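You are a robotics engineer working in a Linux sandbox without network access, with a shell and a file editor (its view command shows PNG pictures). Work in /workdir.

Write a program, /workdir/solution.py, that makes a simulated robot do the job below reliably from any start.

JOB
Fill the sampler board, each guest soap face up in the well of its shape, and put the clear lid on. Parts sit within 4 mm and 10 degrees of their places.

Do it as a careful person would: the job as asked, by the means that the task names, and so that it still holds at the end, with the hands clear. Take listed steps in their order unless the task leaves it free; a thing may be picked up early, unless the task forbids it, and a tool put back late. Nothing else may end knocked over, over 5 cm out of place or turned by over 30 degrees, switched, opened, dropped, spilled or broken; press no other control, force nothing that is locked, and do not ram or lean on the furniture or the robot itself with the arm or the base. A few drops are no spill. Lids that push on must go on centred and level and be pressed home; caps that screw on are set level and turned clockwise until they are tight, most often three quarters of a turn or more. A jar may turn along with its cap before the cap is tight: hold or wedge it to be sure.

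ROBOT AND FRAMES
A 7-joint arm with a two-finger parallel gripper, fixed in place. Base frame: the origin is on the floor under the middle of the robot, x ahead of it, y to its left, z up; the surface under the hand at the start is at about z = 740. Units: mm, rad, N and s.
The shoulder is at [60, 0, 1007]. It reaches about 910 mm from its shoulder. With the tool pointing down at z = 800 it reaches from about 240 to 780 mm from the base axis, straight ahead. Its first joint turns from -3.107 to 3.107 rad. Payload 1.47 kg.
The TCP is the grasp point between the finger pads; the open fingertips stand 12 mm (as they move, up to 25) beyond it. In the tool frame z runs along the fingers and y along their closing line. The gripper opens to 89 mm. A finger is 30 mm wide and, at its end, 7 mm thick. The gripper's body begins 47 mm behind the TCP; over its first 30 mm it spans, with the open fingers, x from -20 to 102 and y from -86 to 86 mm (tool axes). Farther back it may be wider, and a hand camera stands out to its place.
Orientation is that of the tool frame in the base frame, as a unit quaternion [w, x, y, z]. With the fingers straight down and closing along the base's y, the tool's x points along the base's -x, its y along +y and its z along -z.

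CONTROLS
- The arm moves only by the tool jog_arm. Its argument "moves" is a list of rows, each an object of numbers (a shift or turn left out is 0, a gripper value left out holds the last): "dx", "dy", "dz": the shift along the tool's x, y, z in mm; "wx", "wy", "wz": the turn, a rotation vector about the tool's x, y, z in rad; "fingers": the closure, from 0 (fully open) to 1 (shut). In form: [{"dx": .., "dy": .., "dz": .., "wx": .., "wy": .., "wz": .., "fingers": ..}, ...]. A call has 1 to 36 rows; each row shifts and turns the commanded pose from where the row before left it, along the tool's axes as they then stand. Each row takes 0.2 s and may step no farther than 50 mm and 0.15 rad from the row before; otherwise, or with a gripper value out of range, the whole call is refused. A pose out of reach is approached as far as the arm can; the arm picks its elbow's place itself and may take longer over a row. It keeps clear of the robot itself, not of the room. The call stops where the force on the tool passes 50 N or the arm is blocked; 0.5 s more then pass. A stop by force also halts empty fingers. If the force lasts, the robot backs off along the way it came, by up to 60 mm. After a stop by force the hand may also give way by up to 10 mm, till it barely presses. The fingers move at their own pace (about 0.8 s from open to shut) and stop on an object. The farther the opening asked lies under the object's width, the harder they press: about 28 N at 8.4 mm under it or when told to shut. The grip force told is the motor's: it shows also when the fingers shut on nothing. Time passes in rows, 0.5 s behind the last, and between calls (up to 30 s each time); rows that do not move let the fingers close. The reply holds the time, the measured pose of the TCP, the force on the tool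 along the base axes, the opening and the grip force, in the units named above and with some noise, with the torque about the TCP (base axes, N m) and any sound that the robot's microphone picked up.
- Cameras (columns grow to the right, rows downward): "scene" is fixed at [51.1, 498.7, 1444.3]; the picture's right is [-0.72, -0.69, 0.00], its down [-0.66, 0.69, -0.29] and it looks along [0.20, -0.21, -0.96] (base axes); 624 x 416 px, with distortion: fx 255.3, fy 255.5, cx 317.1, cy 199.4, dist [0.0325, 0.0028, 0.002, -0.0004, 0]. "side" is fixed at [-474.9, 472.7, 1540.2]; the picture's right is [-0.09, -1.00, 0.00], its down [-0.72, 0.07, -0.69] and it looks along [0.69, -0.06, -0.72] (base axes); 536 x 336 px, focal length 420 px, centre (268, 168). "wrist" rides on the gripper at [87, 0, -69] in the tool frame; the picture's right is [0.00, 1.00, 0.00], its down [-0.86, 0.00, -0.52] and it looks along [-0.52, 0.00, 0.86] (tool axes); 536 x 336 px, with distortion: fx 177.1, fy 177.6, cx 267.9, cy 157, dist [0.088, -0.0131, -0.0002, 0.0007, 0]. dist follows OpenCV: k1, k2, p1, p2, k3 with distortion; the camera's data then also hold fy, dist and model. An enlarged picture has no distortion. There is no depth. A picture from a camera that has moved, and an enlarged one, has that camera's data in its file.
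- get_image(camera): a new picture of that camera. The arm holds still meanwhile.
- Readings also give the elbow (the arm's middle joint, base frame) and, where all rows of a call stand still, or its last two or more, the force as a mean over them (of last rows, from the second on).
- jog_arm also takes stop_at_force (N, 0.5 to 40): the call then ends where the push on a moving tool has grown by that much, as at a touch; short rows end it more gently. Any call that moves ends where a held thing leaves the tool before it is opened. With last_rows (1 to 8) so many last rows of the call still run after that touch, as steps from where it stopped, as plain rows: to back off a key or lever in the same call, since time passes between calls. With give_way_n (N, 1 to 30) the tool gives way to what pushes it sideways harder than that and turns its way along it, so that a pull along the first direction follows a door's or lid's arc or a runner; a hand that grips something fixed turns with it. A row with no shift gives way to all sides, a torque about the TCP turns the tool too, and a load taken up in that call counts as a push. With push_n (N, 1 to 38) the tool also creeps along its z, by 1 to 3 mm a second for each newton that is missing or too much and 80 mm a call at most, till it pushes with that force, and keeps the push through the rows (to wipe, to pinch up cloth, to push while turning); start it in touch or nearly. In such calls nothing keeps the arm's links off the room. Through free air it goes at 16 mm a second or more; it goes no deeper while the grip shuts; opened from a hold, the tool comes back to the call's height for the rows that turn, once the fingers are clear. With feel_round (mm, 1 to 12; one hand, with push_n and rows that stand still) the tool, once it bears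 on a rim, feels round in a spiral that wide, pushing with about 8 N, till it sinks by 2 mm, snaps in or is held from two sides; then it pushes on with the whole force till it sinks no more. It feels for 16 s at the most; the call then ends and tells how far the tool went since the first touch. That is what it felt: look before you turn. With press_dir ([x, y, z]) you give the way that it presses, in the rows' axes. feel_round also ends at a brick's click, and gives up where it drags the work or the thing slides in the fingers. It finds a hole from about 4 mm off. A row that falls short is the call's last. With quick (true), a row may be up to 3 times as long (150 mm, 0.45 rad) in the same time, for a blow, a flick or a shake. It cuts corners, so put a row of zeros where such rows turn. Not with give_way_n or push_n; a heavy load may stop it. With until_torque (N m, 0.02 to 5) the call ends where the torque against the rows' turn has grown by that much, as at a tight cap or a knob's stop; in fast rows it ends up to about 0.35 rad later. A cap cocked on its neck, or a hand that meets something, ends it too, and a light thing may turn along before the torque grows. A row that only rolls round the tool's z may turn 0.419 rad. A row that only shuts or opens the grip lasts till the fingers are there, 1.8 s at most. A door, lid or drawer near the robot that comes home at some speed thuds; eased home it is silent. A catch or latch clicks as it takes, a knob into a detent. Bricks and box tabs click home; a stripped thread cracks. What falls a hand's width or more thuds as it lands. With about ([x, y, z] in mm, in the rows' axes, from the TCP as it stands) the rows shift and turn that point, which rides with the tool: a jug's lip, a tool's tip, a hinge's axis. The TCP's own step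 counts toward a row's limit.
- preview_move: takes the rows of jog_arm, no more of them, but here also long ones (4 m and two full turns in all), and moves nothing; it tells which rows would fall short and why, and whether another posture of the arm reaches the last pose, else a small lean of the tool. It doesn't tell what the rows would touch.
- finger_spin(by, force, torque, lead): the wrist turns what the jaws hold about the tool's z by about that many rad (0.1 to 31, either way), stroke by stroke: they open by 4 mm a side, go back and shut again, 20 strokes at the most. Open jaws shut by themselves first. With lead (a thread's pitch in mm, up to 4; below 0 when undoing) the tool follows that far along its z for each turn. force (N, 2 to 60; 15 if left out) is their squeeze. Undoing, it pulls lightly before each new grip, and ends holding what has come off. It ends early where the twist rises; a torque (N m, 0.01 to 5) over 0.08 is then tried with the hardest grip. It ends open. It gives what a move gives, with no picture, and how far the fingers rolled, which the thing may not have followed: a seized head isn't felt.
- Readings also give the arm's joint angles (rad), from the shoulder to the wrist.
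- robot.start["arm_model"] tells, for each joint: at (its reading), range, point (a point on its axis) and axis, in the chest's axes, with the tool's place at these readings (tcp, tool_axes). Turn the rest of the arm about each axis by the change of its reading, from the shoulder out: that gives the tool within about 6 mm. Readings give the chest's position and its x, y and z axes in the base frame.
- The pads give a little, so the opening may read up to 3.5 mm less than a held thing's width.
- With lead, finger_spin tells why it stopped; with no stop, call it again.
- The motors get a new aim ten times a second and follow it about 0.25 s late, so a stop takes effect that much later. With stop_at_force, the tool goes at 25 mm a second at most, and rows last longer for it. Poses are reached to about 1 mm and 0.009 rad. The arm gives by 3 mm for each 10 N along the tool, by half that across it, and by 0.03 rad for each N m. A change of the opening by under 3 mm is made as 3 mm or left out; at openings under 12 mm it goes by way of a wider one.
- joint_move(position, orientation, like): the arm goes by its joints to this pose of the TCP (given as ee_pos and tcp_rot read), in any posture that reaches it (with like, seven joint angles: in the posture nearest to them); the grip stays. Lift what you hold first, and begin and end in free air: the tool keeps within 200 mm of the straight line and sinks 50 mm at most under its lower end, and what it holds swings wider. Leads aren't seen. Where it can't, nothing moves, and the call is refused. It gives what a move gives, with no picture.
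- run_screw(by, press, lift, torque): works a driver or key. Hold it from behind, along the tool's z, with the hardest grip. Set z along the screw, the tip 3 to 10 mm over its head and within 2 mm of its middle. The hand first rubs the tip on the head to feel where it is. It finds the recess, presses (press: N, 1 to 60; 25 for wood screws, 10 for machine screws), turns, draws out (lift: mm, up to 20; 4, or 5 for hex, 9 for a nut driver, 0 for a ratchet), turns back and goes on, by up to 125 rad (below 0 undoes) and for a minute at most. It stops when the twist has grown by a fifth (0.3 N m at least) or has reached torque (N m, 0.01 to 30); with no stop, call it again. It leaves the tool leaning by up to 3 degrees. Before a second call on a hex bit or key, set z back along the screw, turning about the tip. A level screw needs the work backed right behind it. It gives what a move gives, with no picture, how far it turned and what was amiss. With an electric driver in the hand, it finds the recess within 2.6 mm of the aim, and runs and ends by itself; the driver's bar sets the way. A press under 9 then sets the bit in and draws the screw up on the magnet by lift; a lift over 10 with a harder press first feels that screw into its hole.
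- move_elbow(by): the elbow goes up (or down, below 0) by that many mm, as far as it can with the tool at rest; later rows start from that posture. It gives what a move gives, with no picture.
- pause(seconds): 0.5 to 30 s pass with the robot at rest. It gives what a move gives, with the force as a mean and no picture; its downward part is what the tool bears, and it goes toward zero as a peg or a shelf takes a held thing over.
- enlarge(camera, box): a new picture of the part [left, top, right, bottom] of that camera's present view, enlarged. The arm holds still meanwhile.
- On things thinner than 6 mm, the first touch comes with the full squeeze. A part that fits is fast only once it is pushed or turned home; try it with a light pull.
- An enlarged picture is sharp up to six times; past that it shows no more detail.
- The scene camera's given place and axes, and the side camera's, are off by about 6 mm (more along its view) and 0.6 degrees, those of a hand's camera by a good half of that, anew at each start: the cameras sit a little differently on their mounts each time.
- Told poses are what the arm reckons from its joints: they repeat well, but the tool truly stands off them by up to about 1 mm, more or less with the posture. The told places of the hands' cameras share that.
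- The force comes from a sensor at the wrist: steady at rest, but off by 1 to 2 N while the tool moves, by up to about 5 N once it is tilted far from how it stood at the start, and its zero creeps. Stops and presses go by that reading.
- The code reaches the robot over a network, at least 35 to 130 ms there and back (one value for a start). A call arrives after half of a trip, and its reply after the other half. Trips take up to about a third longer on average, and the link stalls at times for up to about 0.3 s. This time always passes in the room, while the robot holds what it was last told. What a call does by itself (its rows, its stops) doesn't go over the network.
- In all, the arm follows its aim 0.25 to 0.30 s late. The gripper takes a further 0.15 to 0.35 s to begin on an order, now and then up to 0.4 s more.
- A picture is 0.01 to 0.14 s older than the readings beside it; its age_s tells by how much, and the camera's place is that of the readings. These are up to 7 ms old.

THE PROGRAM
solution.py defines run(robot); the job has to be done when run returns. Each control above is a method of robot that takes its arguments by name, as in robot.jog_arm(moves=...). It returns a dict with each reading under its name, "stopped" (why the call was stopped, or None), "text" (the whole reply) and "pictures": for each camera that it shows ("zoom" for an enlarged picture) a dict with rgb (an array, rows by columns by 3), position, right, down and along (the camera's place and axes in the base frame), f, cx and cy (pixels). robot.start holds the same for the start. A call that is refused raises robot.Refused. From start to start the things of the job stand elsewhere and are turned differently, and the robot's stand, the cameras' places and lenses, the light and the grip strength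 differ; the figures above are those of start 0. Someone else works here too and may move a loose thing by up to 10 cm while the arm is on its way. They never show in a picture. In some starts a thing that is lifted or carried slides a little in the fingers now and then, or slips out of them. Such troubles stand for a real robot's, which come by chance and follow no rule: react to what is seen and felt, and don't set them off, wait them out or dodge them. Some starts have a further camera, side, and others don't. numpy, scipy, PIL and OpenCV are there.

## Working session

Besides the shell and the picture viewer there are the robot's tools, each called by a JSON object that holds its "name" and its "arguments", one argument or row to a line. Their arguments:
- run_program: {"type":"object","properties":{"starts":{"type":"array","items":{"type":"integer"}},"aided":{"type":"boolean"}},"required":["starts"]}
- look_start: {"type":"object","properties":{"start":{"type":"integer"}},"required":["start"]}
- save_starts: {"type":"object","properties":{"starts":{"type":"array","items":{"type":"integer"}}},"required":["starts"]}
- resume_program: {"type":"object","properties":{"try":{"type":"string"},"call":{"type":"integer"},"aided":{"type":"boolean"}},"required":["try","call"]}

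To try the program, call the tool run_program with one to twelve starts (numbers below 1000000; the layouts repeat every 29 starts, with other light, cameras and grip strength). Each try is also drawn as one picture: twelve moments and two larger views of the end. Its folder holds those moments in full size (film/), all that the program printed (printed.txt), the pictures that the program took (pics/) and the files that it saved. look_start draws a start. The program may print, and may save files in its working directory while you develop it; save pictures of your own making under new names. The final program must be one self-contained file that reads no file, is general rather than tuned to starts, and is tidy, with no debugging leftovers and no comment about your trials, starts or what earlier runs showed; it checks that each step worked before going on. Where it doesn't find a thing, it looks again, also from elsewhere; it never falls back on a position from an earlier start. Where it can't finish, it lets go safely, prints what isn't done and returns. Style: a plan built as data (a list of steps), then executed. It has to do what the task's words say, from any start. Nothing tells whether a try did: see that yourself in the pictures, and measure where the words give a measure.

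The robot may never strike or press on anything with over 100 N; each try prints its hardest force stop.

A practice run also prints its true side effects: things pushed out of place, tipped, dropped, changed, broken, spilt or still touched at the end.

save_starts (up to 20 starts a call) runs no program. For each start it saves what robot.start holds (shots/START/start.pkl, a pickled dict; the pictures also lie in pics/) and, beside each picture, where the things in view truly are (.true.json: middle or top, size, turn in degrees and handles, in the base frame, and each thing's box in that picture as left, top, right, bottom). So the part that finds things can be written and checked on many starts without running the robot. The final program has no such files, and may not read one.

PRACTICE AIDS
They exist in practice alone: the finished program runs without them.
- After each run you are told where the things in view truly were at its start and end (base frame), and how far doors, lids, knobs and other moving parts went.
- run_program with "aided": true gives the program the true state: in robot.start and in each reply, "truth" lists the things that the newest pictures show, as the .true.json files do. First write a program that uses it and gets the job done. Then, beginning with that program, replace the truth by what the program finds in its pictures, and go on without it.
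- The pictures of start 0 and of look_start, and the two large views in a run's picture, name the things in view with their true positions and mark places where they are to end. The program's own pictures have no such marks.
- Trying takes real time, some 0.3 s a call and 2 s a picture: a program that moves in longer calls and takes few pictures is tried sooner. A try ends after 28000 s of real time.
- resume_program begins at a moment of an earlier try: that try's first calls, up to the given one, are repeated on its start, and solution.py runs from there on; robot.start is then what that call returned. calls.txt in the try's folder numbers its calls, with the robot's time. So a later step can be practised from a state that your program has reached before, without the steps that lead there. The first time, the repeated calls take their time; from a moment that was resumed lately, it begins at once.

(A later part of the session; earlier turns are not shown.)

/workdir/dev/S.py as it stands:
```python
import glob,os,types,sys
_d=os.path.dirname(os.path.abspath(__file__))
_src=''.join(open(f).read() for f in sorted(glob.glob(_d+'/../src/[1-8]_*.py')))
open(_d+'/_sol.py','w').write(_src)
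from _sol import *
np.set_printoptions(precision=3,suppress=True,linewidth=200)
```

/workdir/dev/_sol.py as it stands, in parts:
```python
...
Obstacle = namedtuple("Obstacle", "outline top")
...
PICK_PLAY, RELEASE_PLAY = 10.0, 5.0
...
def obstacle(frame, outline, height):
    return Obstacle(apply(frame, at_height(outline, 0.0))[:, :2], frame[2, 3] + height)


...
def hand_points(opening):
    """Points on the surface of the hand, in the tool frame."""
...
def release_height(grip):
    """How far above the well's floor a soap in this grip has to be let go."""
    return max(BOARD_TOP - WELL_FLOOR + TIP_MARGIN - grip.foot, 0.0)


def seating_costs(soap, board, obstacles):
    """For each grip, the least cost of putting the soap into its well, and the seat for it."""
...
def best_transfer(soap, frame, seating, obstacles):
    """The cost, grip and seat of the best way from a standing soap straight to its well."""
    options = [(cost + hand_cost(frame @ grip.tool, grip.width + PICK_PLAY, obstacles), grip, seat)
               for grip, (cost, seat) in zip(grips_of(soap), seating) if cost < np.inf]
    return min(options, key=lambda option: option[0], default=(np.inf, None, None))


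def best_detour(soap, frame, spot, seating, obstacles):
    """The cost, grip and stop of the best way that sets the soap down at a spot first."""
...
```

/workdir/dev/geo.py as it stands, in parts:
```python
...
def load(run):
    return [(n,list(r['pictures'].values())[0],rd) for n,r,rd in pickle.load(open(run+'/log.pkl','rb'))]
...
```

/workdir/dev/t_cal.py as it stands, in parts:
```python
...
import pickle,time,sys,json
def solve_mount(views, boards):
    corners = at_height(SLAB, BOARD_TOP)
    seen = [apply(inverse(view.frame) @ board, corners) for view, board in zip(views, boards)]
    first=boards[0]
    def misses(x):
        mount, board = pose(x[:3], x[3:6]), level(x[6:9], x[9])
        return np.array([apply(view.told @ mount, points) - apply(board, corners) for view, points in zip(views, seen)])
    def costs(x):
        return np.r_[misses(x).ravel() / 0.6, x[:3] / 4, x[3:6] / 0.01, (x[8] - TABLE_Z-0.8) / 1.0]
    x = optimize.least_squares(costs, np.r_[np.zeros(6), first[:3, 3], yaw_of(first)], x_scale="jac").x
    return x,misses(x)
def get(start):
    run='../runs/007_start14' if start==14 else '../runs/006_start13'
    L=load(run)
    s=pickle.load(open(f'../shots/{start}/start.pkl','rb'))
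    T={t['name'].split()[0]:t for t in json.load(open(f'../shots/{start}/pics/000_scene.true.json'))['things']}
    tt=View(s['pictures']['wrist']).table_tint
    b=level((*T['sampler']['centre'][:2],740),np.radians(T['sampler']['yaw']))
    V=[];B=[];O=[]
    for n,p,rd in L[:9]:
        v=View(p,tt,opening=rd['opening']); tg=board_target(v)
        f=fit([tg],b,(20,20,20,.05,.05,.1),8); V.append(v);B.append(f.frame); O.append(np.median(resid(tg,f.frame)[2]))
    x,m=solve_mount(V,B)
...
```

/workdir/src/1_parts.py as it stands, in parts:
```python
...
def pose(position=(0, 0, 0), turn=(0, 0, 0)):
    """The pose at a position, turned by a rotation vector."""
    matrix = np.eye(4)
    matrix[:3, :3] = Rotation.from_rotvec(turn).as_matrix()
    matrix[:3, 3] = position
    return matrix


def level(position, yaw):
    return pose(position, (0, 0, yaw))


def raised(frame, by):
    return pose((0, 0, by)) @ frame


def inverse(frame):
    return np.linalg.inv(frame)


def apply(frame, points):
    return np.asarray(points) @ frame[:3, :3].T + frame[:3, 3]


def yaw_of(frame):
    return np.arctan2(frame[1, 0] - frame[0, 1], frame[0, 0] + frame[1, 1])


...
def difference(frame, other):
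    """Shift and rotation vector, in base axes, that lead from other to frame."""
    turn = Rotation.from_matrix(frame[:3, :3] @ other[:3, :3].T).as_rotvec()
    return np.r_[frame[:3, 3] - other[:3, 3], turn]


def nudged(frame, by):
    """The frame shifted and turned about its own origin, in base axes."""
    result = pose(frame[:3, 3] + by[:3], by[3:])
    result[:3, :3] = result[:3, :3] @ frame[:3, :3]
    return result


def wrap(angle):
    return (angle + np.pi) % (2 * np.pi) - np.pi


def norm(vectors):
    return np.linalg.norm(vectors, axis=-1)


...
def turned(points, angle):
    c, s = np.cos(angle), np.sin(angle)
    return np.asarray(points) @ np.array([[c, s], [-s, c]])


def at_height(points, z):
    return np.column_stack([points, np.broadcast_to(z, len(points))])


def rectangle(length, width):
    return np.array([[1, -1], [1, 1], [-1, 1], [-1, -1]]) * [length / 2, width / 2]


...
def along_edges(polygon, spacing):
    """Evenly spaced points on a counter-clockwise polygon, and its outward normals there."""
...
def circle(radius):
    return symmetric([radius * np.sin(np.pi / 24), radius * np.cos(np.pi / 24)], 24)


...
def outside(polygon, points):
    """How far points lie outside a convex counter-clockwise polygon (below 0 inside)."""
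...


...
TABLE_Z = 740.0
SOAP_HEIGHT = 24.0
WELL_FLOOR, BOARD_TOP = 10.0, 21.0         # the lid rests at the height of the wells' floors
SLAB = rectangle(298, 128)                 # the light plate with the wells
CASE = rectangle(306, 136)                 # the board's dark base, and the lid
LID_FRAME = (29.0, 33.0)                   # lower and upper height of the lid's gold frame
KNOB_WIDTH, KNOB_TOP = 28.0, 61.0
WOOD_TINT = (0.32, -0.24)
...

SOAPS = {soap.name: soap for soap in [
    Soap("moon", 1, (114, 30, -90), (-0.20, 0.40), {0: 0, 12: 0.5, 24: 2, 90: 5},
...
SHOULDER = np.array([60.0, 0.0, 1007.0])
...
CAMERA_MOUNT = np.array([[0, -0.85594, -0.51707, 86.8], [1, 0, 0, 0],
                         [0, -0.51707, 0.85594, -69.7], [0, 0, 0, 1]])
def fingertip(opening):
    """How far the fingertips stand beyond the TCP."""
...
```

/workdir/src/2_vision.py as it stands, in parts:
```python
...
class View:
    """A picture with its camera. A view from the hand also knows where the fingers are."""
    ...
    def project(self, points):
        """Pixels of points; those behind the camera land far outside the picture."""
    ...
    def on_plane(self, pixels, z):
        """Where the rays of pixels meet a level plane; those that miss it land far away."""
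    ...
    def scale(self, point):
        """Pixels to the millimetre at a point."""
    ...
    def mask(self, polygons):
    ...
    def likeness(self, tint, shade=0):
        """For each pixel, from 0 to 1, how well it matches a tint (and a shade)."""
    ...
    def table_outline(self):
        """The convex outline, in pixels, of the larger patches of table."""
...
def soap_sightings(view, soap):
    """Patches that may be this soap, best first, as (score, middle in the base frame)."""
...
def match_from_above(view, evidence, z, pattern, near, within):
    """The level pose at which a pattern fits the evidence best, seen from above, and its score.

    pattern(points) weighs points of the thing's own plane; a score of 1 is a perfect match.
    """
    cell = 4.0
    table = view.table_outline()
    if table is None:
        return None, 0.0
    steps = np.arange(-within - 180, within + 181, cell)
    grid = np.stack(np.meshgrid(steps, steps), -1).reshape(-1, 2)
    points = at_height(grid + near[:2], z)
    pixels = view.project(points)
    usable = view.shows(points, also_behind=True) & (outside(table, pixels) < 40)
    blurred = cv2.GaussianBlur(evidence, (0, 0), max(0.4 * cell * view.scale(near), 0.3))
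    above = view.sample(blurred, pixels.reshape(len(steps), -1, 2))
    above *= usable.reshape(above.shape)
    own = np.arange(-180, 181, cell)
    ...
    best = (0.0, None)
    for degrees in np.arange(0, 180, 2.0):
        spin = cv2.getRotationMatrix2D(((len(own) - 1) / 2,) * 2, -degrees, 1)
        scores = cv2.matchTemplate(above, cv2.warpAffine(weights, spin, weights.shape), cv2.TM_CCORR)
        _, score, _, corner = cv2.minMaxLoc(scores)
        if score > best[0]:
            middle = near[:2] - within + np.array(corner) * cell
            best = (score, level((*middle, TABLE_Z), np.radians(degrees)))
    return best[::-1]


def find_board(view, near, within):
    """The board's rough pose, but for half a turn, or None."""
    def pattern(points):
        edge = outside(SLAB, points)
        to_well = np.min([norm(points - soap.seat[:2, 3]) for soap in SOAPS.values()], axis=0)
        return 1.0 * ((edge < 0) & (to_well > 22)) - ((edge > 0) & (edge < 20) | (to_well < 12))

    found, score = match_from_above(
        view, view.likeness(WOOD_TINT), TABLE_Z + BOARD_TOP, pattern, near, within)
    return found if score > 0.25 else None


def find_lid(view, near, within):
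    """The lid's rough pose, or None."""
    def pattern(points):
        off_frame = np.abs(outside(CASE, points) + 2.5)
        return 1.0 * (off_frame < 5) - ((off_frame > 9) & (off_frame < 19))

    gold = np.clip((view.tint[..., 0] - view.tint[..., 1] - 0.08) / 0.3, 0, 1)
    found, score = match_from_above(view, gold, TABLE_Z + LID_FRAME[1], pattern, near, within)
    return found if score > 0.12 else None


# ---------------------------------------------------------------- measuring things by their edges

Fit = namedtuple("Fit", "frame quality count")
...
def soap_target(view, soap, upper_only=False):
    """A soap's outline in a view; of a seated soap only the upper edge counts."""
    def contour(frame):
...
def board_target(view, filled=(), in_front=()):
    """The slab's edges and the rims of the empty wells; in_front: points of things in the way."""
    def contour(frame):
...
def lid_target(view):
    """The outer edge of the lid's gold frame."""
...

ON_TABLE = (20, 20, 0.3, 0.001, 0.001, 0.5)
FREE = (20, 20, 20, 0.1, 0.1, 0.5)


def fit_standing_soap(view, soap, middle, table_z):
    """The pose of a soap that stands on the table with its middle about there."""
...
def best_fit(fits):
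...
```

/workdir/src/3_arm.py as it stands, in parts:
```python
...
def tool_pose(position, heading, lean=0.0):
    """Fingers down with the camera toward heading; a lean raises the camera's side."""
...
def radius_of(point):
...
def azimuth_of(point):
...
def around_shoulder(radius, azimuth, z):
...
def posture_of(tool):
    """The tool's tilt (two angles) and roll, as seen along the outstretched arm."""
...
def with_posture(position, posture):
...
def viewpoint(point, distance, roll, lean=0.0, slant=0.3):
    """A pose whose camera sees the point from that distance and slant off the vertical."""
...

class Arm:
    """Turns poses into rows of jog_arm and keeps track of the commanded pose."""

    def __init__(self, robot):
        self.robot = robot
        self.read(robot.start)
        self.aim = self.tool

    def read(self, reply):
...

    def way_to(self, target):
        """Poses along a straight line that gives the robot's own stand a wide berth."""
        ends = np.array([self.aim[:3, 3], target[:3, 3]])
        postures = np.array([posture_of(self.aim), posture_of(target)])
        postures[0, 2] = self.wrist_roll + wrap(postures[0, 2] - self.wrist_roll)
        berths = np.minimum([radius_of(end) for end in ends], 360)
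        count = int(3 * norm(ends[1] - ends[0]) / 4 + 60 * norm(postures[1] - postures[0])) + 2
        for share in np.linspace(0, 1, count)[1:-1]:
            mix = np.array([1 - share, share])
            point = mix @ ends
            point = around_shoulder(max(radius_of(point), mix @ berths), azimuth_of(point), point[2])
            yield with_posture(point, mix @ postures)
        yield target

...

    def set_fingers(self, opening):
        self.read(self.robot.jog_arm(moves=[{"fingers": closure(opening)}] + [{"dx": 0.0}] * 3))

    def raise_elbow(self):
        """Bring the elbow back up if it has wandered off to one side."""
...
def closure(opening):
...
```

View /workdir/v/a.png

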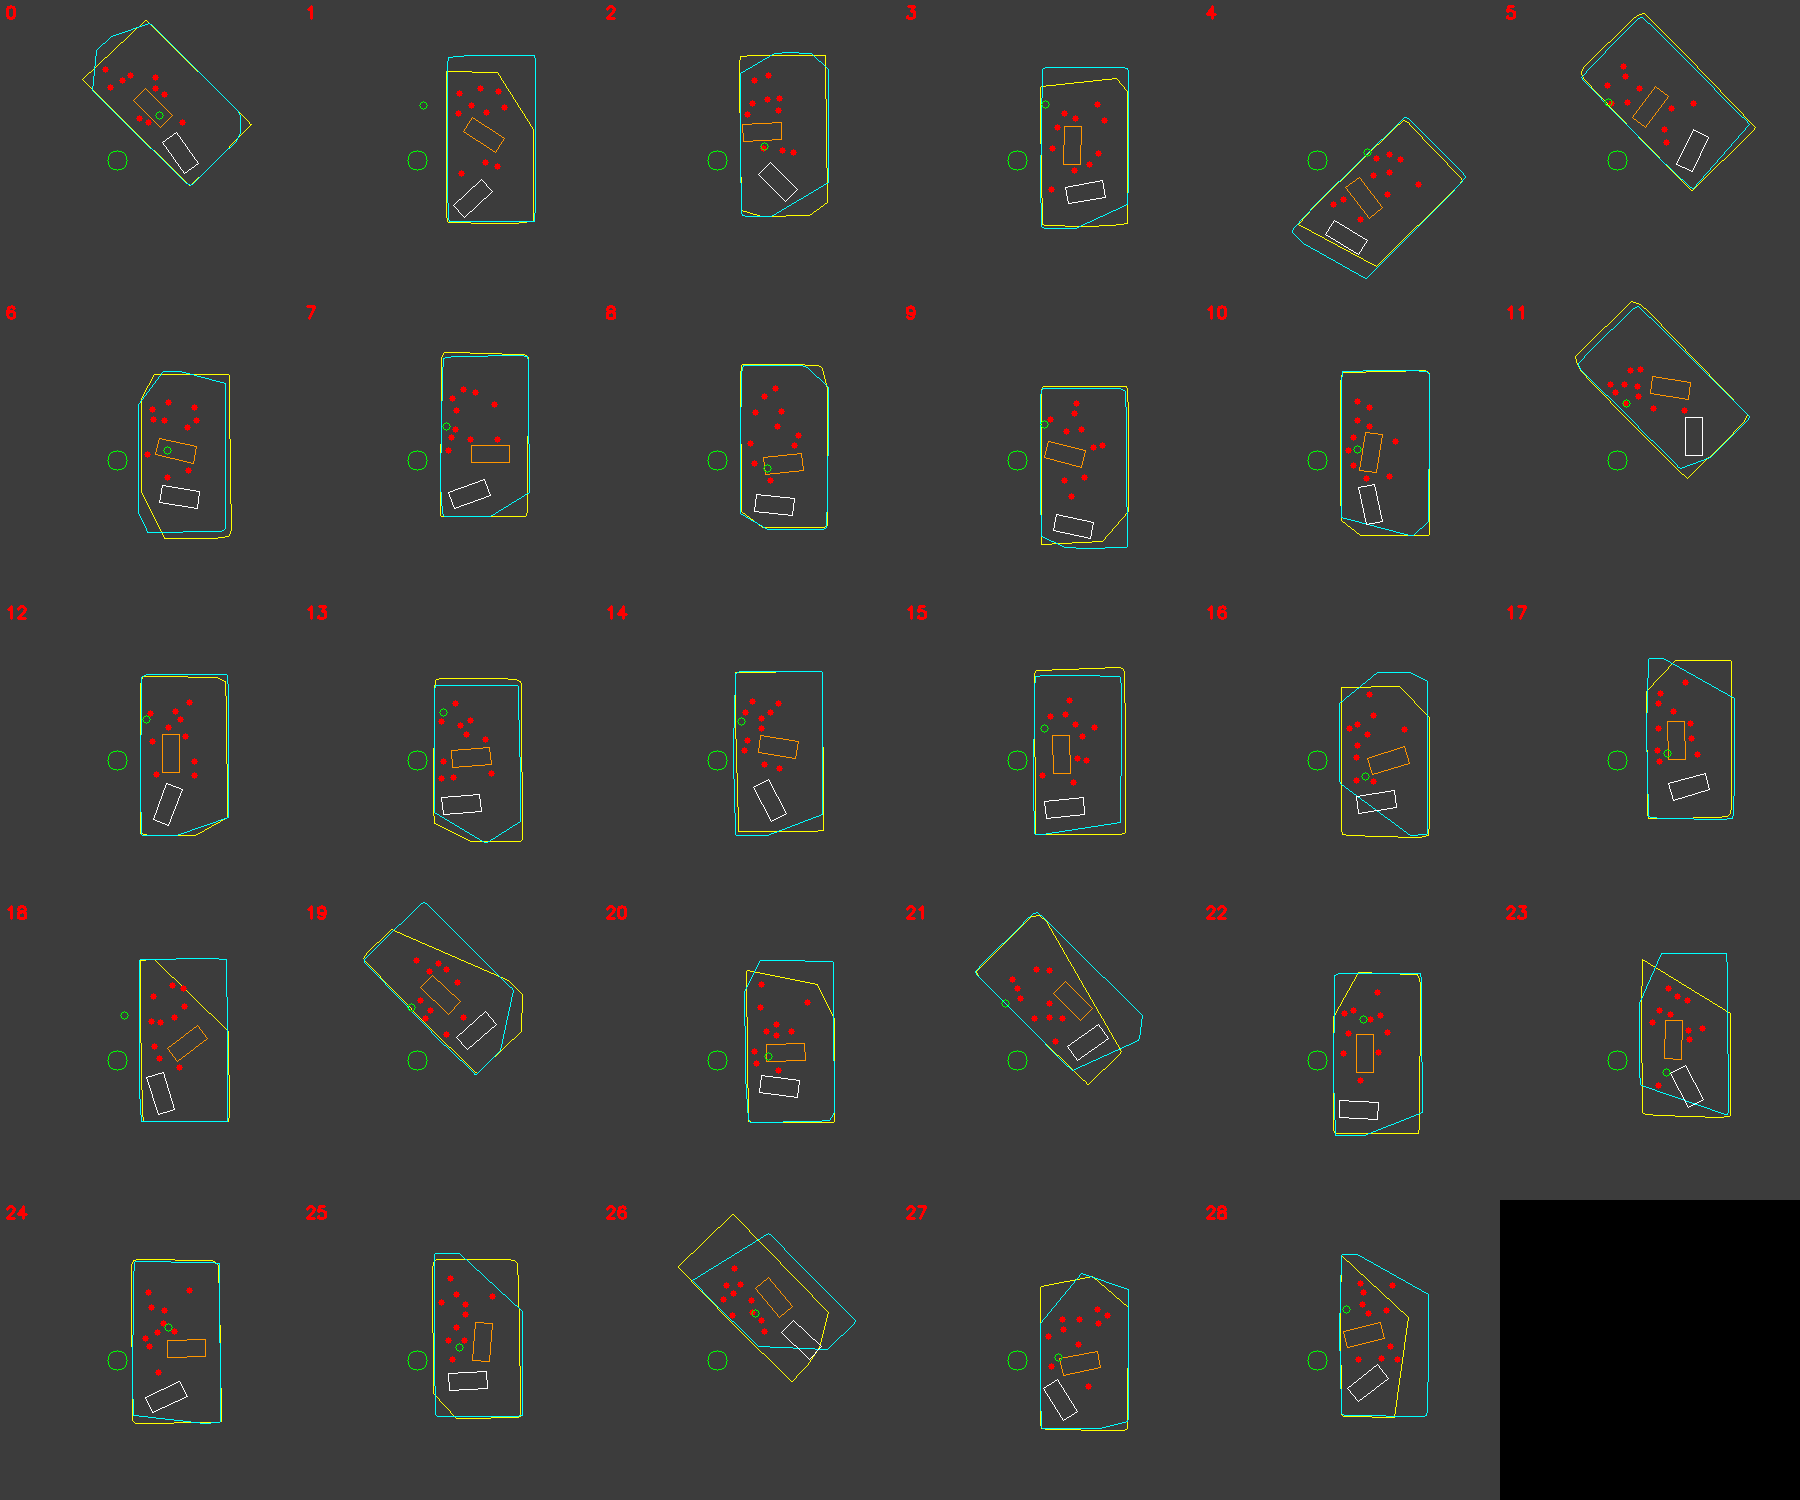

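```bash
cd /workdir && python3 - <<'E'
s=open('src/1_parts.py').read()
s=s.replace('''SOAPS = {soap.name''','''class Lid:
    """The clear lid; its origin lies in the middle of its lower rim."""

    name, hull = "lid", CASE
    seat = level((0, 0, WELL_FLOOR), 0)
    turns = [np.eye(4), level((0, 0, 0), np.pi)]

    def corners(self, frame):
        return apply(frame, np.vstack([at_height(CASE, z) for z in (0.0, LID_FRAME[1])]))


LID = Lid()
SOAPS = {soap.name''')
open('src/1_parts.py','w').write(s)

s=open('src/2_vision.py').read()
a=s.index('def find_board'); b=s.index('# ---------------------------------------------------------------- measuring')
s=s[:a]+'''def find_board(view, near, within):
    """The score and rough pose, but for half a turn, of what looks most like the board."""
    def pattern(points):
        edge = outside(SLAB, points)
        to_well = np.min([norm(points - soap.seat[:2, 3]) for soap in SOAPS.values()], axis=0)
        return 1.0 * ((edge < 0) & (to_well > 22)) - ((edge > 0) & (edge < 20) | (to_well < 12))

    return match_from_above(
        view, view.likeness(WOOD_TINT), TABLE_Z + BOARD_TOP, pattern, near, within)


def find_lid(view, near, within, board):
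    """The score and rough pose of what looks most like the lid, away from the board."""
    def pattern(points):
        off_frame = np.abs(outside(CASE, points) + 2.5)
        return 1.0 * (off_frame < 5) - ((off_frame > 9) & (off_frame < 19))

    gold = np.clip((view.tint[..., 0] - view.tint[..., 1] - 0.08) / 0.3, 0, 1)
    if board is not None:
        around = along_edges(rectangle(340, 170), 10)[0]
        gold *= 1 - view.mask([view.project(apply(board, at_height(around, WELL_FLOOR)))])
    return match_from_above(view, gold, TABLE_Z + LID_FRAME[1], pattern, near, within)


'''+s[b:]
s=s.replace('''"""The level pose at which a pattern fits the evidence best, seen from above, and its score.''','''"""The score and the level pose at which a pattern fits the evidence best, seen from above.''')
s=s.replace("        return None, 0.0\n","        return 0.0, None\n").replace("    return best[::-1]\n","    return best\n")
s=s.replace('''ON_TABLE = (20, 20, 0.3, 0.001, 0.001, 0.5)
FREE = (20, 20, 20, 0.1, 0.1, 0.5)
''','''ON_TABLE = (20, 20, 0.3, 0.001, 0.001, 0.5)
IN_WELL = (0.7, 0.7, 0.4, 0.005, 0.005, 0.03)
IN_HAND = (2, 2, 2, 0.05, 0.05, 0.05)
FREE = (20, 20, 20, 0.1, 0.1, 0.5)
''')
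s+='''

def solve_mount(views, boards):
    """The hand camera's true place on its mount, from the board as fitted in several views.

    Gives the correction of the camera's pose, the board's pose and the largest disagreement.
    """
    corners = at_height(SLAB, BOARD_TOP)
    seen = [apply(inverse(view.frame) @ board, corners) for view, board in zip(views, boards)]

    def misses(x):
        mount, board = pose(x[:3], x[3:6]), level(x[6:9], x[9])
        return np.array([apply(view.told @ mount, points) - apply(board, corners)
                         for view, points in zip(views, seen)])

    def costs(x):
        return np.r_[misses(x).ravel() / 0.6, x[:3] / 4, x[3:6] / 0.01, (x[8] - TABLE_Z) / 1.5]

    guess = np.r_[np.zeros(6), boards[-1][:3, 3], yaw_of(boards[-1])]
    x = optimize.least_squares(costs, guess, x_scale="jac").x
    return pose(x[:3], x[3:6]), level(x[6:9], x[9]), norm(misses(x)).max()
'''
open('src/2_vision.py','w').write(s)

s=open('src/3_arm.py').read()
a=s.index('    def way_to'); b=s.index('    def set_fingers')
s=s[:a]+'''    def rows_along(self, stops, step):
        """Rows that lead through the poses in turn, none of them longer than step."""
        def row(start, end):
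            shift = inverse(start) @ end
            return np.r_[shift[:3, 3], Rotation.from_matrix(shift[:3, :3]).as_rotvec()]

        rows, start, roll = [], self.aim, self.wrist_roll
        for stop in stops:
            last = start
            for point in way_between(start, stop, roll):
                longer = row(start, point)
                if norm(longer[:3]) > step or norm(longer[3:]) > 0.14:
                    rows.append(row(start, last))
                    start = last
                last = point
            if np.abs(row(start, stop)).max() > 1e-6:
                rows.append(row(start, stop))
            start, roll = stop, roll_near(stop, roll if stop is not stops[-1] else 0.0)
        return [dict(zip(("dx", "dy", "dz", "wx", "wy", "wz"), map(float, row))) for row in rows]

    def move(self, *stops, opening=None, step=40.0, touch=None):
        """Go through poses, or with touch until that force is felt. Tells whether it got there."""
        rows = self.rows_along(stops, step) + [{"dx": 0.0} for _ in range(1 if touch else 2)]
        if opening is not None:
            rows[0]["fingers"] = closure(opening)
        guard = {"stop_at_force": touch} if touch else {}
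        for first in range(0, len(rows), 36):
            self.read(self.robot.jog_arm(moves=rows[first:first + 36], **guard))
            if self.stopped:
                break
        miss = difference(self.tool, stops[-1])
        arrived = not self.stopped and norm(miss[:3]) < 3 and norm(miss[3:]) < 0.03
        self.aim = nudged(stops[-1], 0.2 * miss) if arrived else self.tool
        return arrived

'''+s[b:]
s=s.replace('''class Arm:''','''def way_between(start, end, wrist_roll):
    """Closely spaced poses on a straight way that gives the robot's own stand a wide berth.

    The wrist rolls from wrist_roll the way that keeps it inside its range.
    """
    ends = np.array([start[:3, 3], end[:3, 3]])
    postures = np.array([posture_of(start), posture_of(end)])
    if abs(wrap(postures[1, 2] - postures[0, 2])) < 0.2:
        wrist_roll = postures[1, 2]
    postures[0, 2] = wrist_roll + wrap(postures[0, 2] - wrist_roll)
    berths = np.minimum([radius_of(point) for point in ends], 360)
    length = norm(ends[1] - ends[0])
    count = int(min(4 * length, 100 + length / 2) + 60 * norm(postures[1] - postures[0])) + 2
    for share in np.linspace(0, 1, count)[1:-1]:
        mix = np.array([1 - share, share])
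        point = mix @ ends
        point = around_shoulder(max(radius_of(point), mix @ berths), azimuth_of(point), point[2])
        yield with_posture(point, mix @ postures)
    yield end


class Arm:''')
s=s.replace('''        rows, start, roll = [], self.aim, self.wrist_roll
''','''        rows, start = [], self.aim
''').replace("way_between(start, stop, roll)","way_between(start, stop, self.wrist_roll)").replace('''            start, roll = stop, roll_near(stop, roll if stop is not stops[-1] else 0.0)
''','''            start = stop
''')
open('src/3_arm.py','w').write(s)
E
cat > src/5_scene.py <<'E'


# ---------------------------------------------------------------- what is where

class Setback(Exception):
    """Something didn't work out; the step may be tried again."""


class Scene:
    """What is known of the things on the table, and the cameras that tell it."""

    def __init__(self, robot, arm):
        self.robot, self.arm = robot, arm
        self.tints, self.correction = {}, np.eye(4)
        self.first_views = {camera: self.view(camera, picture)
                            for camera, picture in robot.start["pictures"].items()}
        self.table, self.table_z = np.zeros((0, 2)), TABLE_Z
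        self.board = self.lid = None
        self.places = {name: [] for name in SOAPS}    # where each soap may be, likeliest first
        self.filled = set()

    def view(self, camera, picture):
        on_hand = (self.correction, self.arm.opening) if camera == "wrist" else ()
        view = View(picture, self.tints.get(camera), *on_hand)
        self.tints[camera] = view.table_tint
        return view

    def look(self, camera="wrist"):
        return self.view(camera, self.robot.get_image(camera=camera)["pictures"][camera])

    def look_closely(self, points, margin=1.3):
        """An enlarged picture from the hand that holds these points."""
        lens = self.first_views["wrist"]
        camera = self.arm.tool @ CAMERA_MOUNT @ self.correction
        pixels = lens.project(apply(lens.frame @ inverse(camera), points))
        low, high = (np.clip(bound(pixels, 0), 0, lens.size) for bound in (np.min, np.max))
        half = lens.size / 2 * np.clip(margin * ((high - low) / lens.size).max(), 0.2, 0.9)
        middle = np.clip((low + high) / 2, half, lens.size - half)
        box = [int(round(side)) for side in (*(middle - half), *(middle + half))]
        return self.view("wrist", self.robot.enlarge(camera="wrist", box=box)["pictures"]["zoom"])

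    def survey(self, views):
        """Take in all that wide pictures show."""
        near = np.array([*SHOULDER[:2] + turned([450, 0], azimuth_of(self.arm.tool[:3, 3])) / 2,
                         TABLE_Z])
        for view in views:
            outline = view.table_outline()
            if outline is not None:
                corners = view.on_plane(outline, TABLE_Z)[:, :2]
                self.table = hull(np.vstack([self.table, corners[norm(corners) < 1500]]))
        if self.board is None:
            score, frame = max((find_board(view, near, 800) for view in views), key=first)
            self.board = frame if score > 0.25 else None
        if self.lid is None:
            score, frame = max((find_lid(view, near, 800, self.board) for view in views), key=first)
            self.lid = frame if score > 0.1 else None
        self.note_soaps(views)

    def note_soaps(self, views):
        """Put clear sightings of the loose soaps first and keep doubtful ones for later."""
        for name in SOAPS.keys() - self.filled:
            sightings = [(score * self.trust(view, middle), middle) for view in views
                         for score, middle in soap_sightings(view, SOAPS[name])]
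            sightings.sort(key=first, reverse=True)
            ranked = [middle for score, middle in sightings if score > 0.5] + self.places[name]
            self.places[name] = []
            for middle in ranked + [middle for _, middle in sightings]:
                if all(norm(middle - other) > 35 for other in self.places[name]):
                    self.places[name].append(middle)

    def trust(self, view, point):
        """Less for what is seen from afar, or where the board and the lid add their colours."""
        busy = any(frame is not None and outside(CASE, apply(inverse(frame), point)[:2]) < 8
                   for frame in (self.board, self.lid))
        return (0.3 if busy else 1.0) * np.interp(view.scale(point), [0.3, 0.6], [0.6, 1.0])

    def see_board(self, views, spread, in_front=()):
        """Measure the board, and find it anew if it has been moved."""
        targets = [board_target(view, self.filled, in_front) for view in views]
        found = fit(targets, self.board, spread, 8)
        if found.quality < 0.8:
            rough = find_board(views[0], self.board[:3, 3], 130)[1]
            guesses = [] if rough is None else [
                raised(rough, self.table_z - TABLE_Z) @ turn for turn in LID.turns]
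            found = best_fit([found] + [fit(targets, guess, spread, 12) for guess in guesses])
        if found.quality < 0.65:
            raise Setback("the board is not to be seen")
        self.board = found.frame

    def obstacles(self, but):
        found = [Obstacle(rectangle(9000, 9000), self.table_z), obstacle(self.board, CASE, BOARD_TOP)]
        if self.lid is not None and but is not LID:
            found += [obstacle(self.lid, CASE, LID_FRAME[1]),
                      obstacle(self.lid, circle(KNOB_WIDTH / 2), KNOB_TOP)]
        for name, soap in SOAPS.items():
            if soap is not but and name in self.filled:
                found.append(obstacle(self.board @ soap.seat, soap.hull, SOAP_HEIGHT))
            elif soap is not but and self.places[name]:
                frame = level((*self.places[name][0][:2], self.table_z), 0)
                found.append(obstacle(frame, circle(25), SOAP_HEIGHT))
        return found

    def spots(self, radii, step, near):
        """Points well inside the table's edges, the nearest first."""
        points = [around_shoulder(radius, azimuth, self.table_z)
                  for radius in radii for azimuth in np.arange(-2.4, 2.5, step)]
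        points = [point for point in points
                  if len(self.table) > 2 and outside(self.table, point[:2]) < -80]
        return sorted(points, key=lambda point: norm(point[:2] - near[:2]))

    def free_spot(self, soap, near):
        """A handy place on the table with room all round it."""
        things = self.obstacles(but=soap)[1:]
        spots = self.spots(range(400, 641, 40), 0.07, near)
        if not spots:
            raise Setback("no free place on the table")
        return max(spots, key=lambda spot: min(
            75, *(outside(thing.outline, spot[:2]) for thing in things)))


def first(entry):
    return entry[0]
E
cat > src/6_job.py <<'E'


# ---------------------------------------------------------------- the job

Hold = namedtuple("Hold", "part in_hand")

TOUCH = 4.0
SINK = BOARD_TOP - WELL_FLOOR       # how far a soap or the lid goes down past the board's top
HOVER, GAP = 32.0, 3.5              # first above its seat, and then above the board's top
CALIBRATION_VIEWS = [(300, 0, 0, 0.2), (240, 1.4, 0, 0.2), (270, 1.3, -0.3, 0.75),
                     (240, -1.3, 0.4, 0), (240, -1.7, 0, 0.2)]   # distance, roll, lean, slant


def misfit(part, frame, goal):
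    """How far, at most, the underside of a part lies beside its place."""
    underside = at_height(part.hull, 0.0)
    return norm((apply(frame, underside) - apply(goal, underside))[:, :2]).max()


class Job:
    def __init__(self, robot):
        self.arm = Arm(robot)
        self.scene = Scene(robot, self.arm)
        self.hold = None

    # ---- moving

    def go(self, *stops, **how):
        """A move that has to get through."""
        arrived = self.arm.move(*stops, **how)
        self.check_hold()
        if not arrived and (self.arm.stopped or norm(self.arm.tool[:3, 3] - stops[-1][:3, 3]) > 15):
            raise Setback(f"a move fell short ({self.arm.stopped})")

    def check_hold(self):
        if self.hold and self.arm.opening < 12:
            part, self.hold = self.hold.part, None
            raise Setback(f"the {part.name} slipped out of the fingers")

    def overhead(self, tool):
        """The pose, raised till the hand and its load clear all that stands on the table."""
        points = apply(tool, hand_points(30))
        if self.hold:
            points = np.vstack([points, self.hold.part.corners(tool @ self.hold.in_hand)])
        return raised(tool, max(self.scene.table_z + KNOB_TOP + 8 - points[:, 2].min(), 0))

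    def travel(self, target, opening=None):
        self.go(self.overhead(self.arm.aim), self.overhead(target), target, opening=opening)

    def look_at(self, point, distance):
        """Bring the hand camera over a point, rolling the wrist as little as may be."""
        radius = radius_of(point)
        roll = np.clip(self.arm.wrist_roll, -1.6, 1.6) if radius < 600 else 0.0
        lean = np.interp(radius, [680, 850], [0, 0.6])
        self.travel(viewpoint(point, distance, roll, lean, 0.4 - lean))
        self.arm.raise_elbow()

    def searches(self):
        """Yields at once, and then after each look over the table from another place."""
        yield
        for spot in self.scene.spots([480], 0.5, self.arm.tool[:3, 3]):
            self.travel(viewpoint(spot, 400, 0.0, 0.3, 0.1))
            self.scene.survey([self.scene.look(camera) for camera in self.scene.first_views])
            yield

    # ---- the board

    def survey(self):
        self.scene.survey(list(self.scene.first_views.values()))

    def find_board(self):
        scene = self.scene
        for _ in self.searches():
            if scene.board is not None:
                self.travel(viewpoint(scene.board[:3, 3], *CALIBRATION_VIEWS[0]))
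                view = scene.look()
                try:
                    scene.see_board([view], FREE)
                    return scene.note_soaps([view])
                except Setback:
                    scene.board = None
        raise Setback("the board was not found")

    def calibrate(self):
        scene, views, boards = self.scene, [], []
        self.find_board()
        for view in CALIBRATION_VIEWS:
            top = raised(scene.board, BOARD_TOP)
            self.travel(viewpoint(top[:3, 3], *view))
            views.append(scene.look_closely(apply(top, at_height(SLAB, 0.0)), margin=1.1))
            scene.see_board(views[-1:], FREE)
            boards.append(scene.board)
        correction, board, disagreement = solve_mount(views, boards)
        if disagreement > 2.0:
            raise Setback("the views of the board disagree")
        scene.correction, scene.board, scene.table_z = correction, board, board[2, 3]

    # ---- the soaps

    def find_soap(self, soap):
        scene = self.scene
        for _ in self.searches():
            tried = []
            for _ in range(4):
                fresh = [place for place in scene.places[soap.name]
                         if all(norm(place - other) > 35 for other in tried)]
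                if not fresh:
                    break
                self.look_at(fresh[0], 200)
                scene.note_soaps([scene.look()])
                place = min(scene.places[soap.name], key=lambda seen: norm(seen - fresh[0]))
                view = scene.look_closely(soap.corners(level((*place[:2], scene.table_z), 0)), 1.7)
                found = fit_standing_soap(view, soap, place, scene.table_z)
                if found.quality > 0.75:
                    scene.places[soap.name] = [raised(found.frame, SOAP_HEIGHT / 2)[:3, 3]]
                    return found.frame
                tried.append(place)
            scene.places[soap.name] = []
        raise Setback(f"the {soap.name} was not found")

    def close_in(self, part, frame, grip_pose, opening, height, measure):
        """Come down on a part, looking once more from just above it, and grip it."""
        self.travel(raised(frame @ grip_pose, height), opening)
        found = measure(frame)[1]
        if found.quality < 0.6 or misfit(part, found.frame, frame) > 6:
            raise Setback(f"the {part.name} has been moved")
        tool = found.frame @ grip_pose
        if not self.arm.move(raised(tool, height - 8), tool, step=4, touch=2 * TOUCH):
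            raise Setback(f"the fingers met something beside the {part.name}")
        self.arm.set_fingers(0)
        if not 20 < self.arm.opening < opening - 3:
            self.arm.set_fingers(opening)
            raise Setback(f"the fingers missed the {part.name}")
        view, gripped = measure(found.frame)
        frame = gripped.frame if gripped.quality > 0.6 else found.frame
        self.hold = Hold(part, inverse(view.tool) @ frame)

    def pick_soap(self, soap, frame, grip):
        def measure(guess):
            view = self.scene.look_closely(soap.corners(guess))
            target = soap_target(view, soap)
            found = fit([target], guess, ON_TABLE, 4)
            if found.quality < 0.85:
                found = best_fit([found] + [fit([target], guess @ level((0, 0, 0), yaw), ON_TABLE, 5)
                                            for yaw in (-0.9, -0.6, -0.3, 0.3, 0.6, 0.9)])
            return view, found

        height = SOAP_HEIGHT + 10 - grip.foot
        self.close_in(soap, frame, grip.tool, grip.width + PICK_PLAY, height, measure)

    def measure_held(self, views):
        """Where the part in the hand is now; it may have slid in the fingers."""
        part, in_hand = self.hold
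        targets = [lid_target(view) if part is LID else soap_target(view, part) for view in views]
        tool = views[0].tool
        found = fit(targets, tool @ in_hand, IN_HAND, 4)
        if found.quality < 0.8:
            slides = [pose(shift, (0, tilt, 0)) for tilt in (-0.25, 0, 0.25)
                      for shift in ((0, 0, 0), (5, 0, 2), (-5, 0, 2), (0, 0, 6))]
            found = best_fit([found] + [fit(targets, tool @ slide @ in_hand, FREE, 6)
                                        for slide in slides])
        if found.quality < 0.55:
            raise Setback(f"the {part.name} sits badly in the fingers")
        self.hold = Hold(part, inverse(tool) @ found.frame)
        return found.frame

    def align(self, seat):
        """Bring the held part just above its seat; gives the tool's pose with the part seated."""
        scene, part = self.scene, self.hold.part
        for looks in range(6):
            corners = part.corners(self.arm.tool @ self.hold.in_hand)
            views = [scene.look()] if looks == 0 or part is LID else []
            if part is LID:
                views += [scene.look_closely(corners[side], 1.0)
                          for side in (corners @ (scene.board[:3, 0]) > corners.mean(0) @ scene.board[:3, 0],
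                                       corners @ (scene.board[:3, 0]) < corners.mean(0) @ scene.board[:3, 0])]
            else:
                views.append(scene.look_closely(corners, 1.6))
            frame = self.measure_held(views if part is LID else views[-1:])
            before = scene.board
            scene.see_board(views, (3, 3, 0.4, 0.002, 0.002, 0.02) if looks == 0 else
                            (0.3, 0.3, 0.3, 0.001, 0.001, 0.002),
                            [] if part is LID else [part.corners(frame)])
            goal = scene.board @ seat
            tool = goal @ inverse(self.hold.in_hand)
            if misfit(LID, scene.board, before) > 10:
                self.travel(raised(tool, HOVER))
                continue
            slant = difference(frame, goal)[3:]
            if looks and misfit(part, frame, goal) < 0.7 and norm(slant[:2]) < 0.025:
                return nudged(self.arm.aim, np.r_[(goal - frame)[:3, 3], 0, 0, 0])
            height = frame[2, 3] - goal[2, 3]
            self.go(raised(tool, max(height - 8, SINK + GAP)), raised(tool, SINK + GAP), step=10)
        return tool

    def lower_into(self, seat, short_by):
        """Set the held part into its seat, but for short_by, and let go of it."""
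        part = self.hold.part
        self.travel(raised(self.scene.board @ seat, HOVER) @ inverse(self.hold.in_hand))
        for _ in range(4):
            seated = self.align(seat)
            self.arm.move(raised(seated, short_by or -1.5), step=1.5, touch=TOUCH)
            self.check_hold()
            if self.arm.tool[2, 3] - seated[2, 3] < short_by + 3:
                return self.let_go()
            self.go(raised(seated, SINK + GAP + 6), step=10)
        raise Setback(f"the {part.name} does not go into its place")

    def let_go(self):
        self.hold = None
        self.arm.set_fingers(self.arm.opening + 2 + RELEASE_PLAY)
        self.go(raised(self.arm.aim, 20), self.overhead(raised(self.arm.aim, 20)), step=15)

    def set_down(self, frame):
        """Stand the held part on the table and let go of it."""
        part = self.hold.part
        self.travel(raised(frame, 40) @ inverse(self.hold.in_hand))
        tool = frame @ inverse(self.hold.in_hand)
        self.arm.move(raised(tool, 10), step=5, touch=TOUCH)
        if not self.arm.stopped:
            self.arm.move(raised(tool, -3), step=1.5, touch=TOUCH)
        self.scene.places[part.name] = [raised(frame, SOAP_HEIGHT / 2)[:3, 3]]
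        self.let_go()

    def is_seated(self, soap, view):
        seat = self.scene.board @ soap.seat
        found = fit([soap_target(view, soap, upper_only=True)], seat, IN_WELL, 1.5)
        return found.quality > 0.6 and norm(found.frame[:3, 3] - seat[:3, 3]) < 2.5

    def seat_soap(self, soap):
        scene = self.scene
        for may_detour in (True, False):
            frame = self.find_soap(soap)
            obstacles = scene.obstacles(but=soap)
            seating = seating_costs(soap, scene.board, obstacles)
            cost, grip, seat = best_transfer(soap, frame, seating, obstacles)
            if cost < 4 or not may_detour:
                break
            spot = scene.free_spot(soap, frame[:3, 3])
            detour_cost, detour_grip, stop = best_detour(soap, frame, spot, seating, obstacles)
            if not detour_cost + 2.5 < cost:
                break
            self.pick_soap(soap, frame, detour_grip)
            self.set_down(stop)
        if cost == np.inf:
            raise Setback(f"the {soap.name} can't be brought to its well")
        self.pick_soap(soap, frame, grip)
        self.lower_into(seat, release_height(grip))
        if not self.is_seated(soap, scene.look_closely(soap.corners(scene.board @ seat), 1.6)):
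            raise Setback(f"the {soap.name} is not seated")
        scene.filled.add(soap.name)

    # ---- the lid

    def knob_grip(self, frame):
        """The grip on the knob, in the lid's frame, that closes along the lid's length."""
        grips = [tool_pose((0, 0, LID_FRAME[1] + 6 + fingertip(KNOB_WIDTH)), heading)
                 for heading in (np.pi / 2, -np.pi / 2)]
        return min(grips, key=lambda grip: abs(posture_of(frame @ grip)[2]))

    def check_wells(self):
        scene = self.scene
        self.look_at(scene.board[:3, 3], 260)
        view = scene.look_closely(LID.corners(scene.board), 1.1)
        scene.see_board([view], ON_TABLE)
        scene.filled = {name for name, soap in SOAPS.items() if self.is_seated(soap, view)}
        if len(scene.filled) < len(SOAPS):
            raise Setback("not all wells are filled")

    def find_lid(self):
        scene = self.scene
        for _ in self.searches():
            if scene.lid is not None:
                self.look_at(scene.lid[:3, 3], 320)
                view = scene.look()
                rough, scene.lid = find_lid(view, scene.lid[:3, 3], 150, scene.board)[1], None
                if rough is not None:
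                    rough = raised(rough, scene.table_z - TABLE_Z)
                    view = scene.look_closely(LID.corners(rough), 1.15)
                    found = fit([lid_target(view)], rough, ON_TABLE, 12)
                    if found.quality > 0.5:
                        scene.lid = found.frame
                        return found.frame
        raise Setback("the lid was not found")

    def put_lid_on(self):
        def measure(guess):
            view = scene.look()
            return view, fit([lid_target(view)], guess, ON_TABLE, 5)

        scene = self.scene
        frame = self.find_lid()
        grip = self.knob_grip(frame)
        self.close_in(LID, frame, grip, KNOB_WIDTH + 16, KNOB_TOP + 4 - LID_FRAME[1], measure)
        seat = min((LID.seat @ turn for turn in LID.turns),
                   key=lambda seat: abs(posture_of(scene.board @ seat @ grip)[2]))
        self.lower_into(seat, 0.0)

    def check_lid(self):
        scene = self.scene
        self.look_at(scene.board[:3, 3], 280)
        view = scene.look_closely(LID.corners(scene.board), 1.2)
        seat = scene.board @ LID.seat
        found = fit([lid_target(view)], seat, FREE, 6)
        if found.quality < 0.5 or norm(LID.corners(found.frame) - LID.corners(seat)).max() > 3.5:
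            raise Setback("the lid is not seated")

    def recover(self):
        """Get the hand free and clear after a setback."""
        self.go(self.overhead(self.arm.aim), step=20)
        if self.hold and self.hold.part is not LID:
            spot = self.scene.free_spot(self.hold.part, self.arm.tool[:3, 3])
            self.set_down(level(spot, yaw_of(self.arm.tool @ self.hold.in_hand)))


Step = namedtuple("Step", "title action arguments")

PLAN = [
    Step("look over the table", Job.survey, ()),
    Step("measure the board", Job.calibrate, ()),
    *(Step(f"seat the {name} soap", Job.seat_soap, (soap,)) for name, soap in SOAPS.items()),
    Step("check the wells", Job.check_wells, ()),
    Step("put the lid on", Job.put_lid_on, ()),
    Step("check the lid", Job.check_lid, ()),
]


def run(robot):
    job = Job(robot)
    for step in PLAN:
        for _ in range(3):
            try:
                step.action(job, *step.arguments)
                print("done:", step.title)
                break
            except Setback as setback:
                print(f"{step.title}: {setback}")
                job.recover()
E
cat > src/9_dev.py <<'E'


# ======== DEV ========
import pickle as _pk, time as _tm, traceback as _tb
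np.set_printoptions(precision=2, suppress=True, linewidth=200)
_LOG = []; _N = [0]
class _Proxy:
    def __init__(s, r): s._r = r; s.start = r.start; s.Refused = r.Refused
    def __getattr__(s, n):
        def f(**k):
            r = getattr(s._r, n)(**k); _N[0] += 1
            _LOG.append((n, k, {a: b for a, b in r.items() if a != 'text'}))
            if r.get('stopped'): print('   [%d] stop: %s' % (_N[0], r['stopped'][:110]), r.get('force'), r.get('opening'))
            if 'sound' in r.get('text', '') or 'thud' in r.get('text', ''): print('   [%d] SOUND' % _N[0], [l for l in r['text'].split('\n') if 'sound' in l or 'thud' in l])
            if r.get('pictures'): _P[0] += 1
            return r
        return f
_P = [0]
def _d(a, b): return difference(a, b) * [1, 1, 1, 1e3, 1e3, 1e3]
_fit0 = fit
def fit(targets, guess, spread, reach, prior=None):
    r = _fit0(targets, guess, spread, reach, prior)
    import sys
    f = sys._getframe(1); nm = f.f_code.co_name
    if not nm.startswith('<'):
        print('   [%d] fit %-14s q %.2f n %3d' % (_N[0], nm, r.quality, r.count), _d(r.frame, guess))
    _LOG.append(('fit', nm, dict(call=_N[0], guess=guess, frame=r.frame, quality=r.quality, spread=spread, reach=reach, n=len(targets), kind=targets[0].contour.__qualname__,
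        vars={k: (v.name if isinstance(v, Soap) else set(v) if isinstance(v, set) else v) for k, v in zip(targets[0].contour.__code__.co_freevars, [c.cell_contents for c in targets[0].contour.__closure__]) if k != 'view'},
        views=[t.view._id for t in targets])))
    return r
_view0 = Scene.view
def _view(self, camera, picture):
    v = _view0(self, camera, picture); v._id = len(_LOG) - 1
    _LOG.append(('view', camera, dict(id=v._id, tint=v.table_tint, correction=self.correction, opening=v.opening, aim=self.arm.aim, tool=self.arm.tool, vtool=v.tool)))
    return v
Scene.view = _view
_move0 = Arm.move
def _move(self, *stops, **how):
    r = _move0(self, *stops, **how)
    _LOG.append(('move', how, dict(target=stops[-1], tool=self.tool, arrived=r)))
    if not r: print('   [%d] short' % _N[0], _d(self.tool, stops[-1]))
    return r
Arm.move = _move
def _trace(cls, name, show):
    f0 = getattr(cls, name) if cls else globals()[name]
    def f(*a, **k):
        r = f0(*a, **k); print('   [%d] %s' % (_N[0], name), show(r, *a)); return r
    setattr(cls, name, f) if cls else globals().__setitem__(name, f)
_trace(None, 'solve_mount', lambda r, *a: (_d(r[0], np.eye(4)), r[1][:3, 3], round(np.degrees(yaw_of(r[1])), 2), round(r[2], 2)))
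_trace(Job, 'pick_soap', lambda r, j, s, f, g: (s.name, f[:3, 3], 'lean %.2f width %.1f opening %.1f roll %.2f' % (g.lean, g.width, j.arm.opening, j.arm.wrist_roll), _d(j.hold.in_hand, inverse(g.tool))))
_misfit0 = misfit
def misfit(p, a, b):
    import sys
    r = _misfit0(p, a, b)
    if sys._getframe(1).f_code.co_name == 'align' and np.abs(a[2, 3] - b[2, 3]) > 5: print('   [%d] misfit %.2f' % (_N[0], r), _d(a, b))
    return r
_run0 = run
def run(robot):
    t0 = _tm.time(); c0 = _tm.process_time()
    try:
        _run0(_Proxy(robot))
    except Exception:
        print(_tb.format_exc())
    print('calls', _N[0], 'pics', _P[0], 'real %.0f cpu %.0f' % (_tm.time() - t0, _tm.process_time() - c0))
    _pk.dump((robot.start, _LOG), open('log.pkl', 'wb'))
E
cat > build.sh <<'E'
#!/bin/sh
cd /workdir
if [ "$1" = clean ]; then cat src/[1-8]_*.py > solution.py; else cat src/[1-9]_*.py > solution.py; fi
python3 -c "import ast;ast.parse(open('solution.py').read())" && wc -l solution.py
E
chmod +x build.sh && ./build.sh && cat > dev/t_survey.py <<'E'
from S import *
import pickle,json,time,sys
class R: pass
for i in (range(29) if len(sys.argv)<2 else map(int,sys.argv[1:])):
    s=pickle.load(open(f'../shots/{i}/start.pkl','rb'))
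    T={t['name'].split()[0]:t for t in json.load(open(f'../shots/{i}/pics/000_scene.true.json'))['things']}
    for cams in (('scene','side','wrist'),('scene','wrist')):
        r=R(); r.start=dict(s,pictures={c:s['pictures'][c] for c in cams}); t0=time.time()
        j=Job(r); j.survey(); sc=j.scene; o=[]
        for nm,f in (('sampler',sc.board),('clear',sc.lid)):
            o.append(nm+(':none' if f is None else ':%.0f/%.0f'%(norm(f[:2,3]-T[nm]['centre'][:2]),(np.degrees(yaw_of(f))-T[nm]['yaw']+90)%180-90)))
        for n in SOAPS:
            e=[norm(p[:2]-T[n]['centre'][:2]) for p in sc.places[n]]
            if not e or e[0]>30: o.append(n+str(np.int32(e)))
        rows=j.arm.rows_along([viewpoint(sc.board[:3,3],*CALIBRATION_VIEWS[0])],40)
        print(i,len(cams),*o,len(rows),'%.1f'%(time.time()-t0))
E
cd dev && python3 t_survey.py
```

```text
1408 solution.py
0 3 sampler:1/1 clear:2/0 17 3.3
0 2 sampler:1/1 clear:2/0 17 2.6
1 3 sampler:7/-1 clear:19/1 21 3.5
1 2 sampler:7/-1 clear:6/1 21 2.9
2 3 sampler:4/0 clear:6/1 20 3.3
2 2 sampler:7/0 clear:6/1 19 2.6
3 3 sampler:6/1 clear:2/0 22 3.3
3 2 sampler:6/1 clear:14/0 22 2.4
4 3 sampler:10/0 clear:9/0 triangle[31] 29 3.1
4 2 sampler:10/0 clear:18/0 triangle[31] 29 2.5
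5 3 sampler:8/-1 clear:1/-1 16 3.5
5 2 sampler:4/-1 clear:12/-1 16 2.6
6 3 sampler:2/-1 clear:4/-1 23 3.7
6 2 sampler:2/-1 clear:4/-1 23 2.8
7 3 sampler:12/-1 clear:9/1 square[230   7] 23 3.3
7 2 sampler:5/-1 clear:4/-1 square[230  18] 23 2.6
8 3 sampler:4/0 clear:10/0 23 3.3
8 2 sampler:4/0 clear:10/0 23 2.3
9 3 sampler:18/2 clear:4/0 23 3.4
9 2 sampler:5/-2 clear:4/0 23 2.4
10 3 sampler:3/1 clear:7/0 23 3.3
10 2 sampler:3/1 clear:7/0 23 2.3
11 3 sampler:9/1 clear:5/-1 16 3.4
11 2 sampler:9/1 clear:7/-1 16 2.4
12 3 sampler:6/0 clear:5/1 23 3.1
12 2 sampler:6/0 clear:4/1 22 2.7
13 3 sampler:1/-2 clear:10/-1 23 3.1
13 2 sampler:1/-2 clear:4/-1 23 2.9
14 3 sampler:15/1 clear:3/0 22 3.3
14 2 sampler:15/1 clear:22/0 22 2.4
15 3 sampler:5/-1 clear:6/0 23 3.1
15 2 sampler:5/-1 clear:12/0 23 2.3
16 3 sampler:7/0 clear:5/0 24 3.6
16 2 sampler:7/0 clear:5/0 24 2.4
17 3 sampler:2/-1 clear:24/0 21 3.5
17 2 sampler:2/-1 clear:3/0 21 2.6
18 3 sampler:8/0 clear:6/1 22 3.0
18 2 sampler:8/0 clear:8/1 22 2.2
19 3 sampler:4/0 clear:16/0 14 3.1
19 2 sampler:4/0 clear:9/0 14 2.3
20 3 sampler:2/-1 clear:2/1 23 3.0
20 2 sampler:2/-1 clear:2/1 23 2.5
21 3 sampler:9/1 clear:6/-1 17 3.5
21 2 sampler:9/1 clear:10/-1 17 2.6
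22 3 sampler:6/0 clear:7/0 23 3.3
22 2 sampler:2/0 clear:7/0 23 2.3
23 3 sampler:11/-1 clear:12/0 26 3.1
23 2 sampler:11/-1 clear:12/0 26 2.3
24 3 sampler:16/-1 clear:11/1 23 3.1
24 2 sampler:1/1 clear:11/1 23 2.3
25 3 sampler:3/1 clear:4/0 21 3.0
25 2 sampler:5/1 clear:4/0 oval[32] 21 2.2
26 3 sampler:12/-2 clear:19/-1 17 3.3
26 2 sampler:12/-2 clear:19/-1 17 2.6
27 3 sampler:2/-1 clear:2/0 24 3.7
27 2 sampler:2/-1 clear:2/0 24 2.7
28 3 sampler:1/0 clear:7/0 20 3.5
28 2 sampler:1/-2 clear:7/0 oval[] 20 2.4
```

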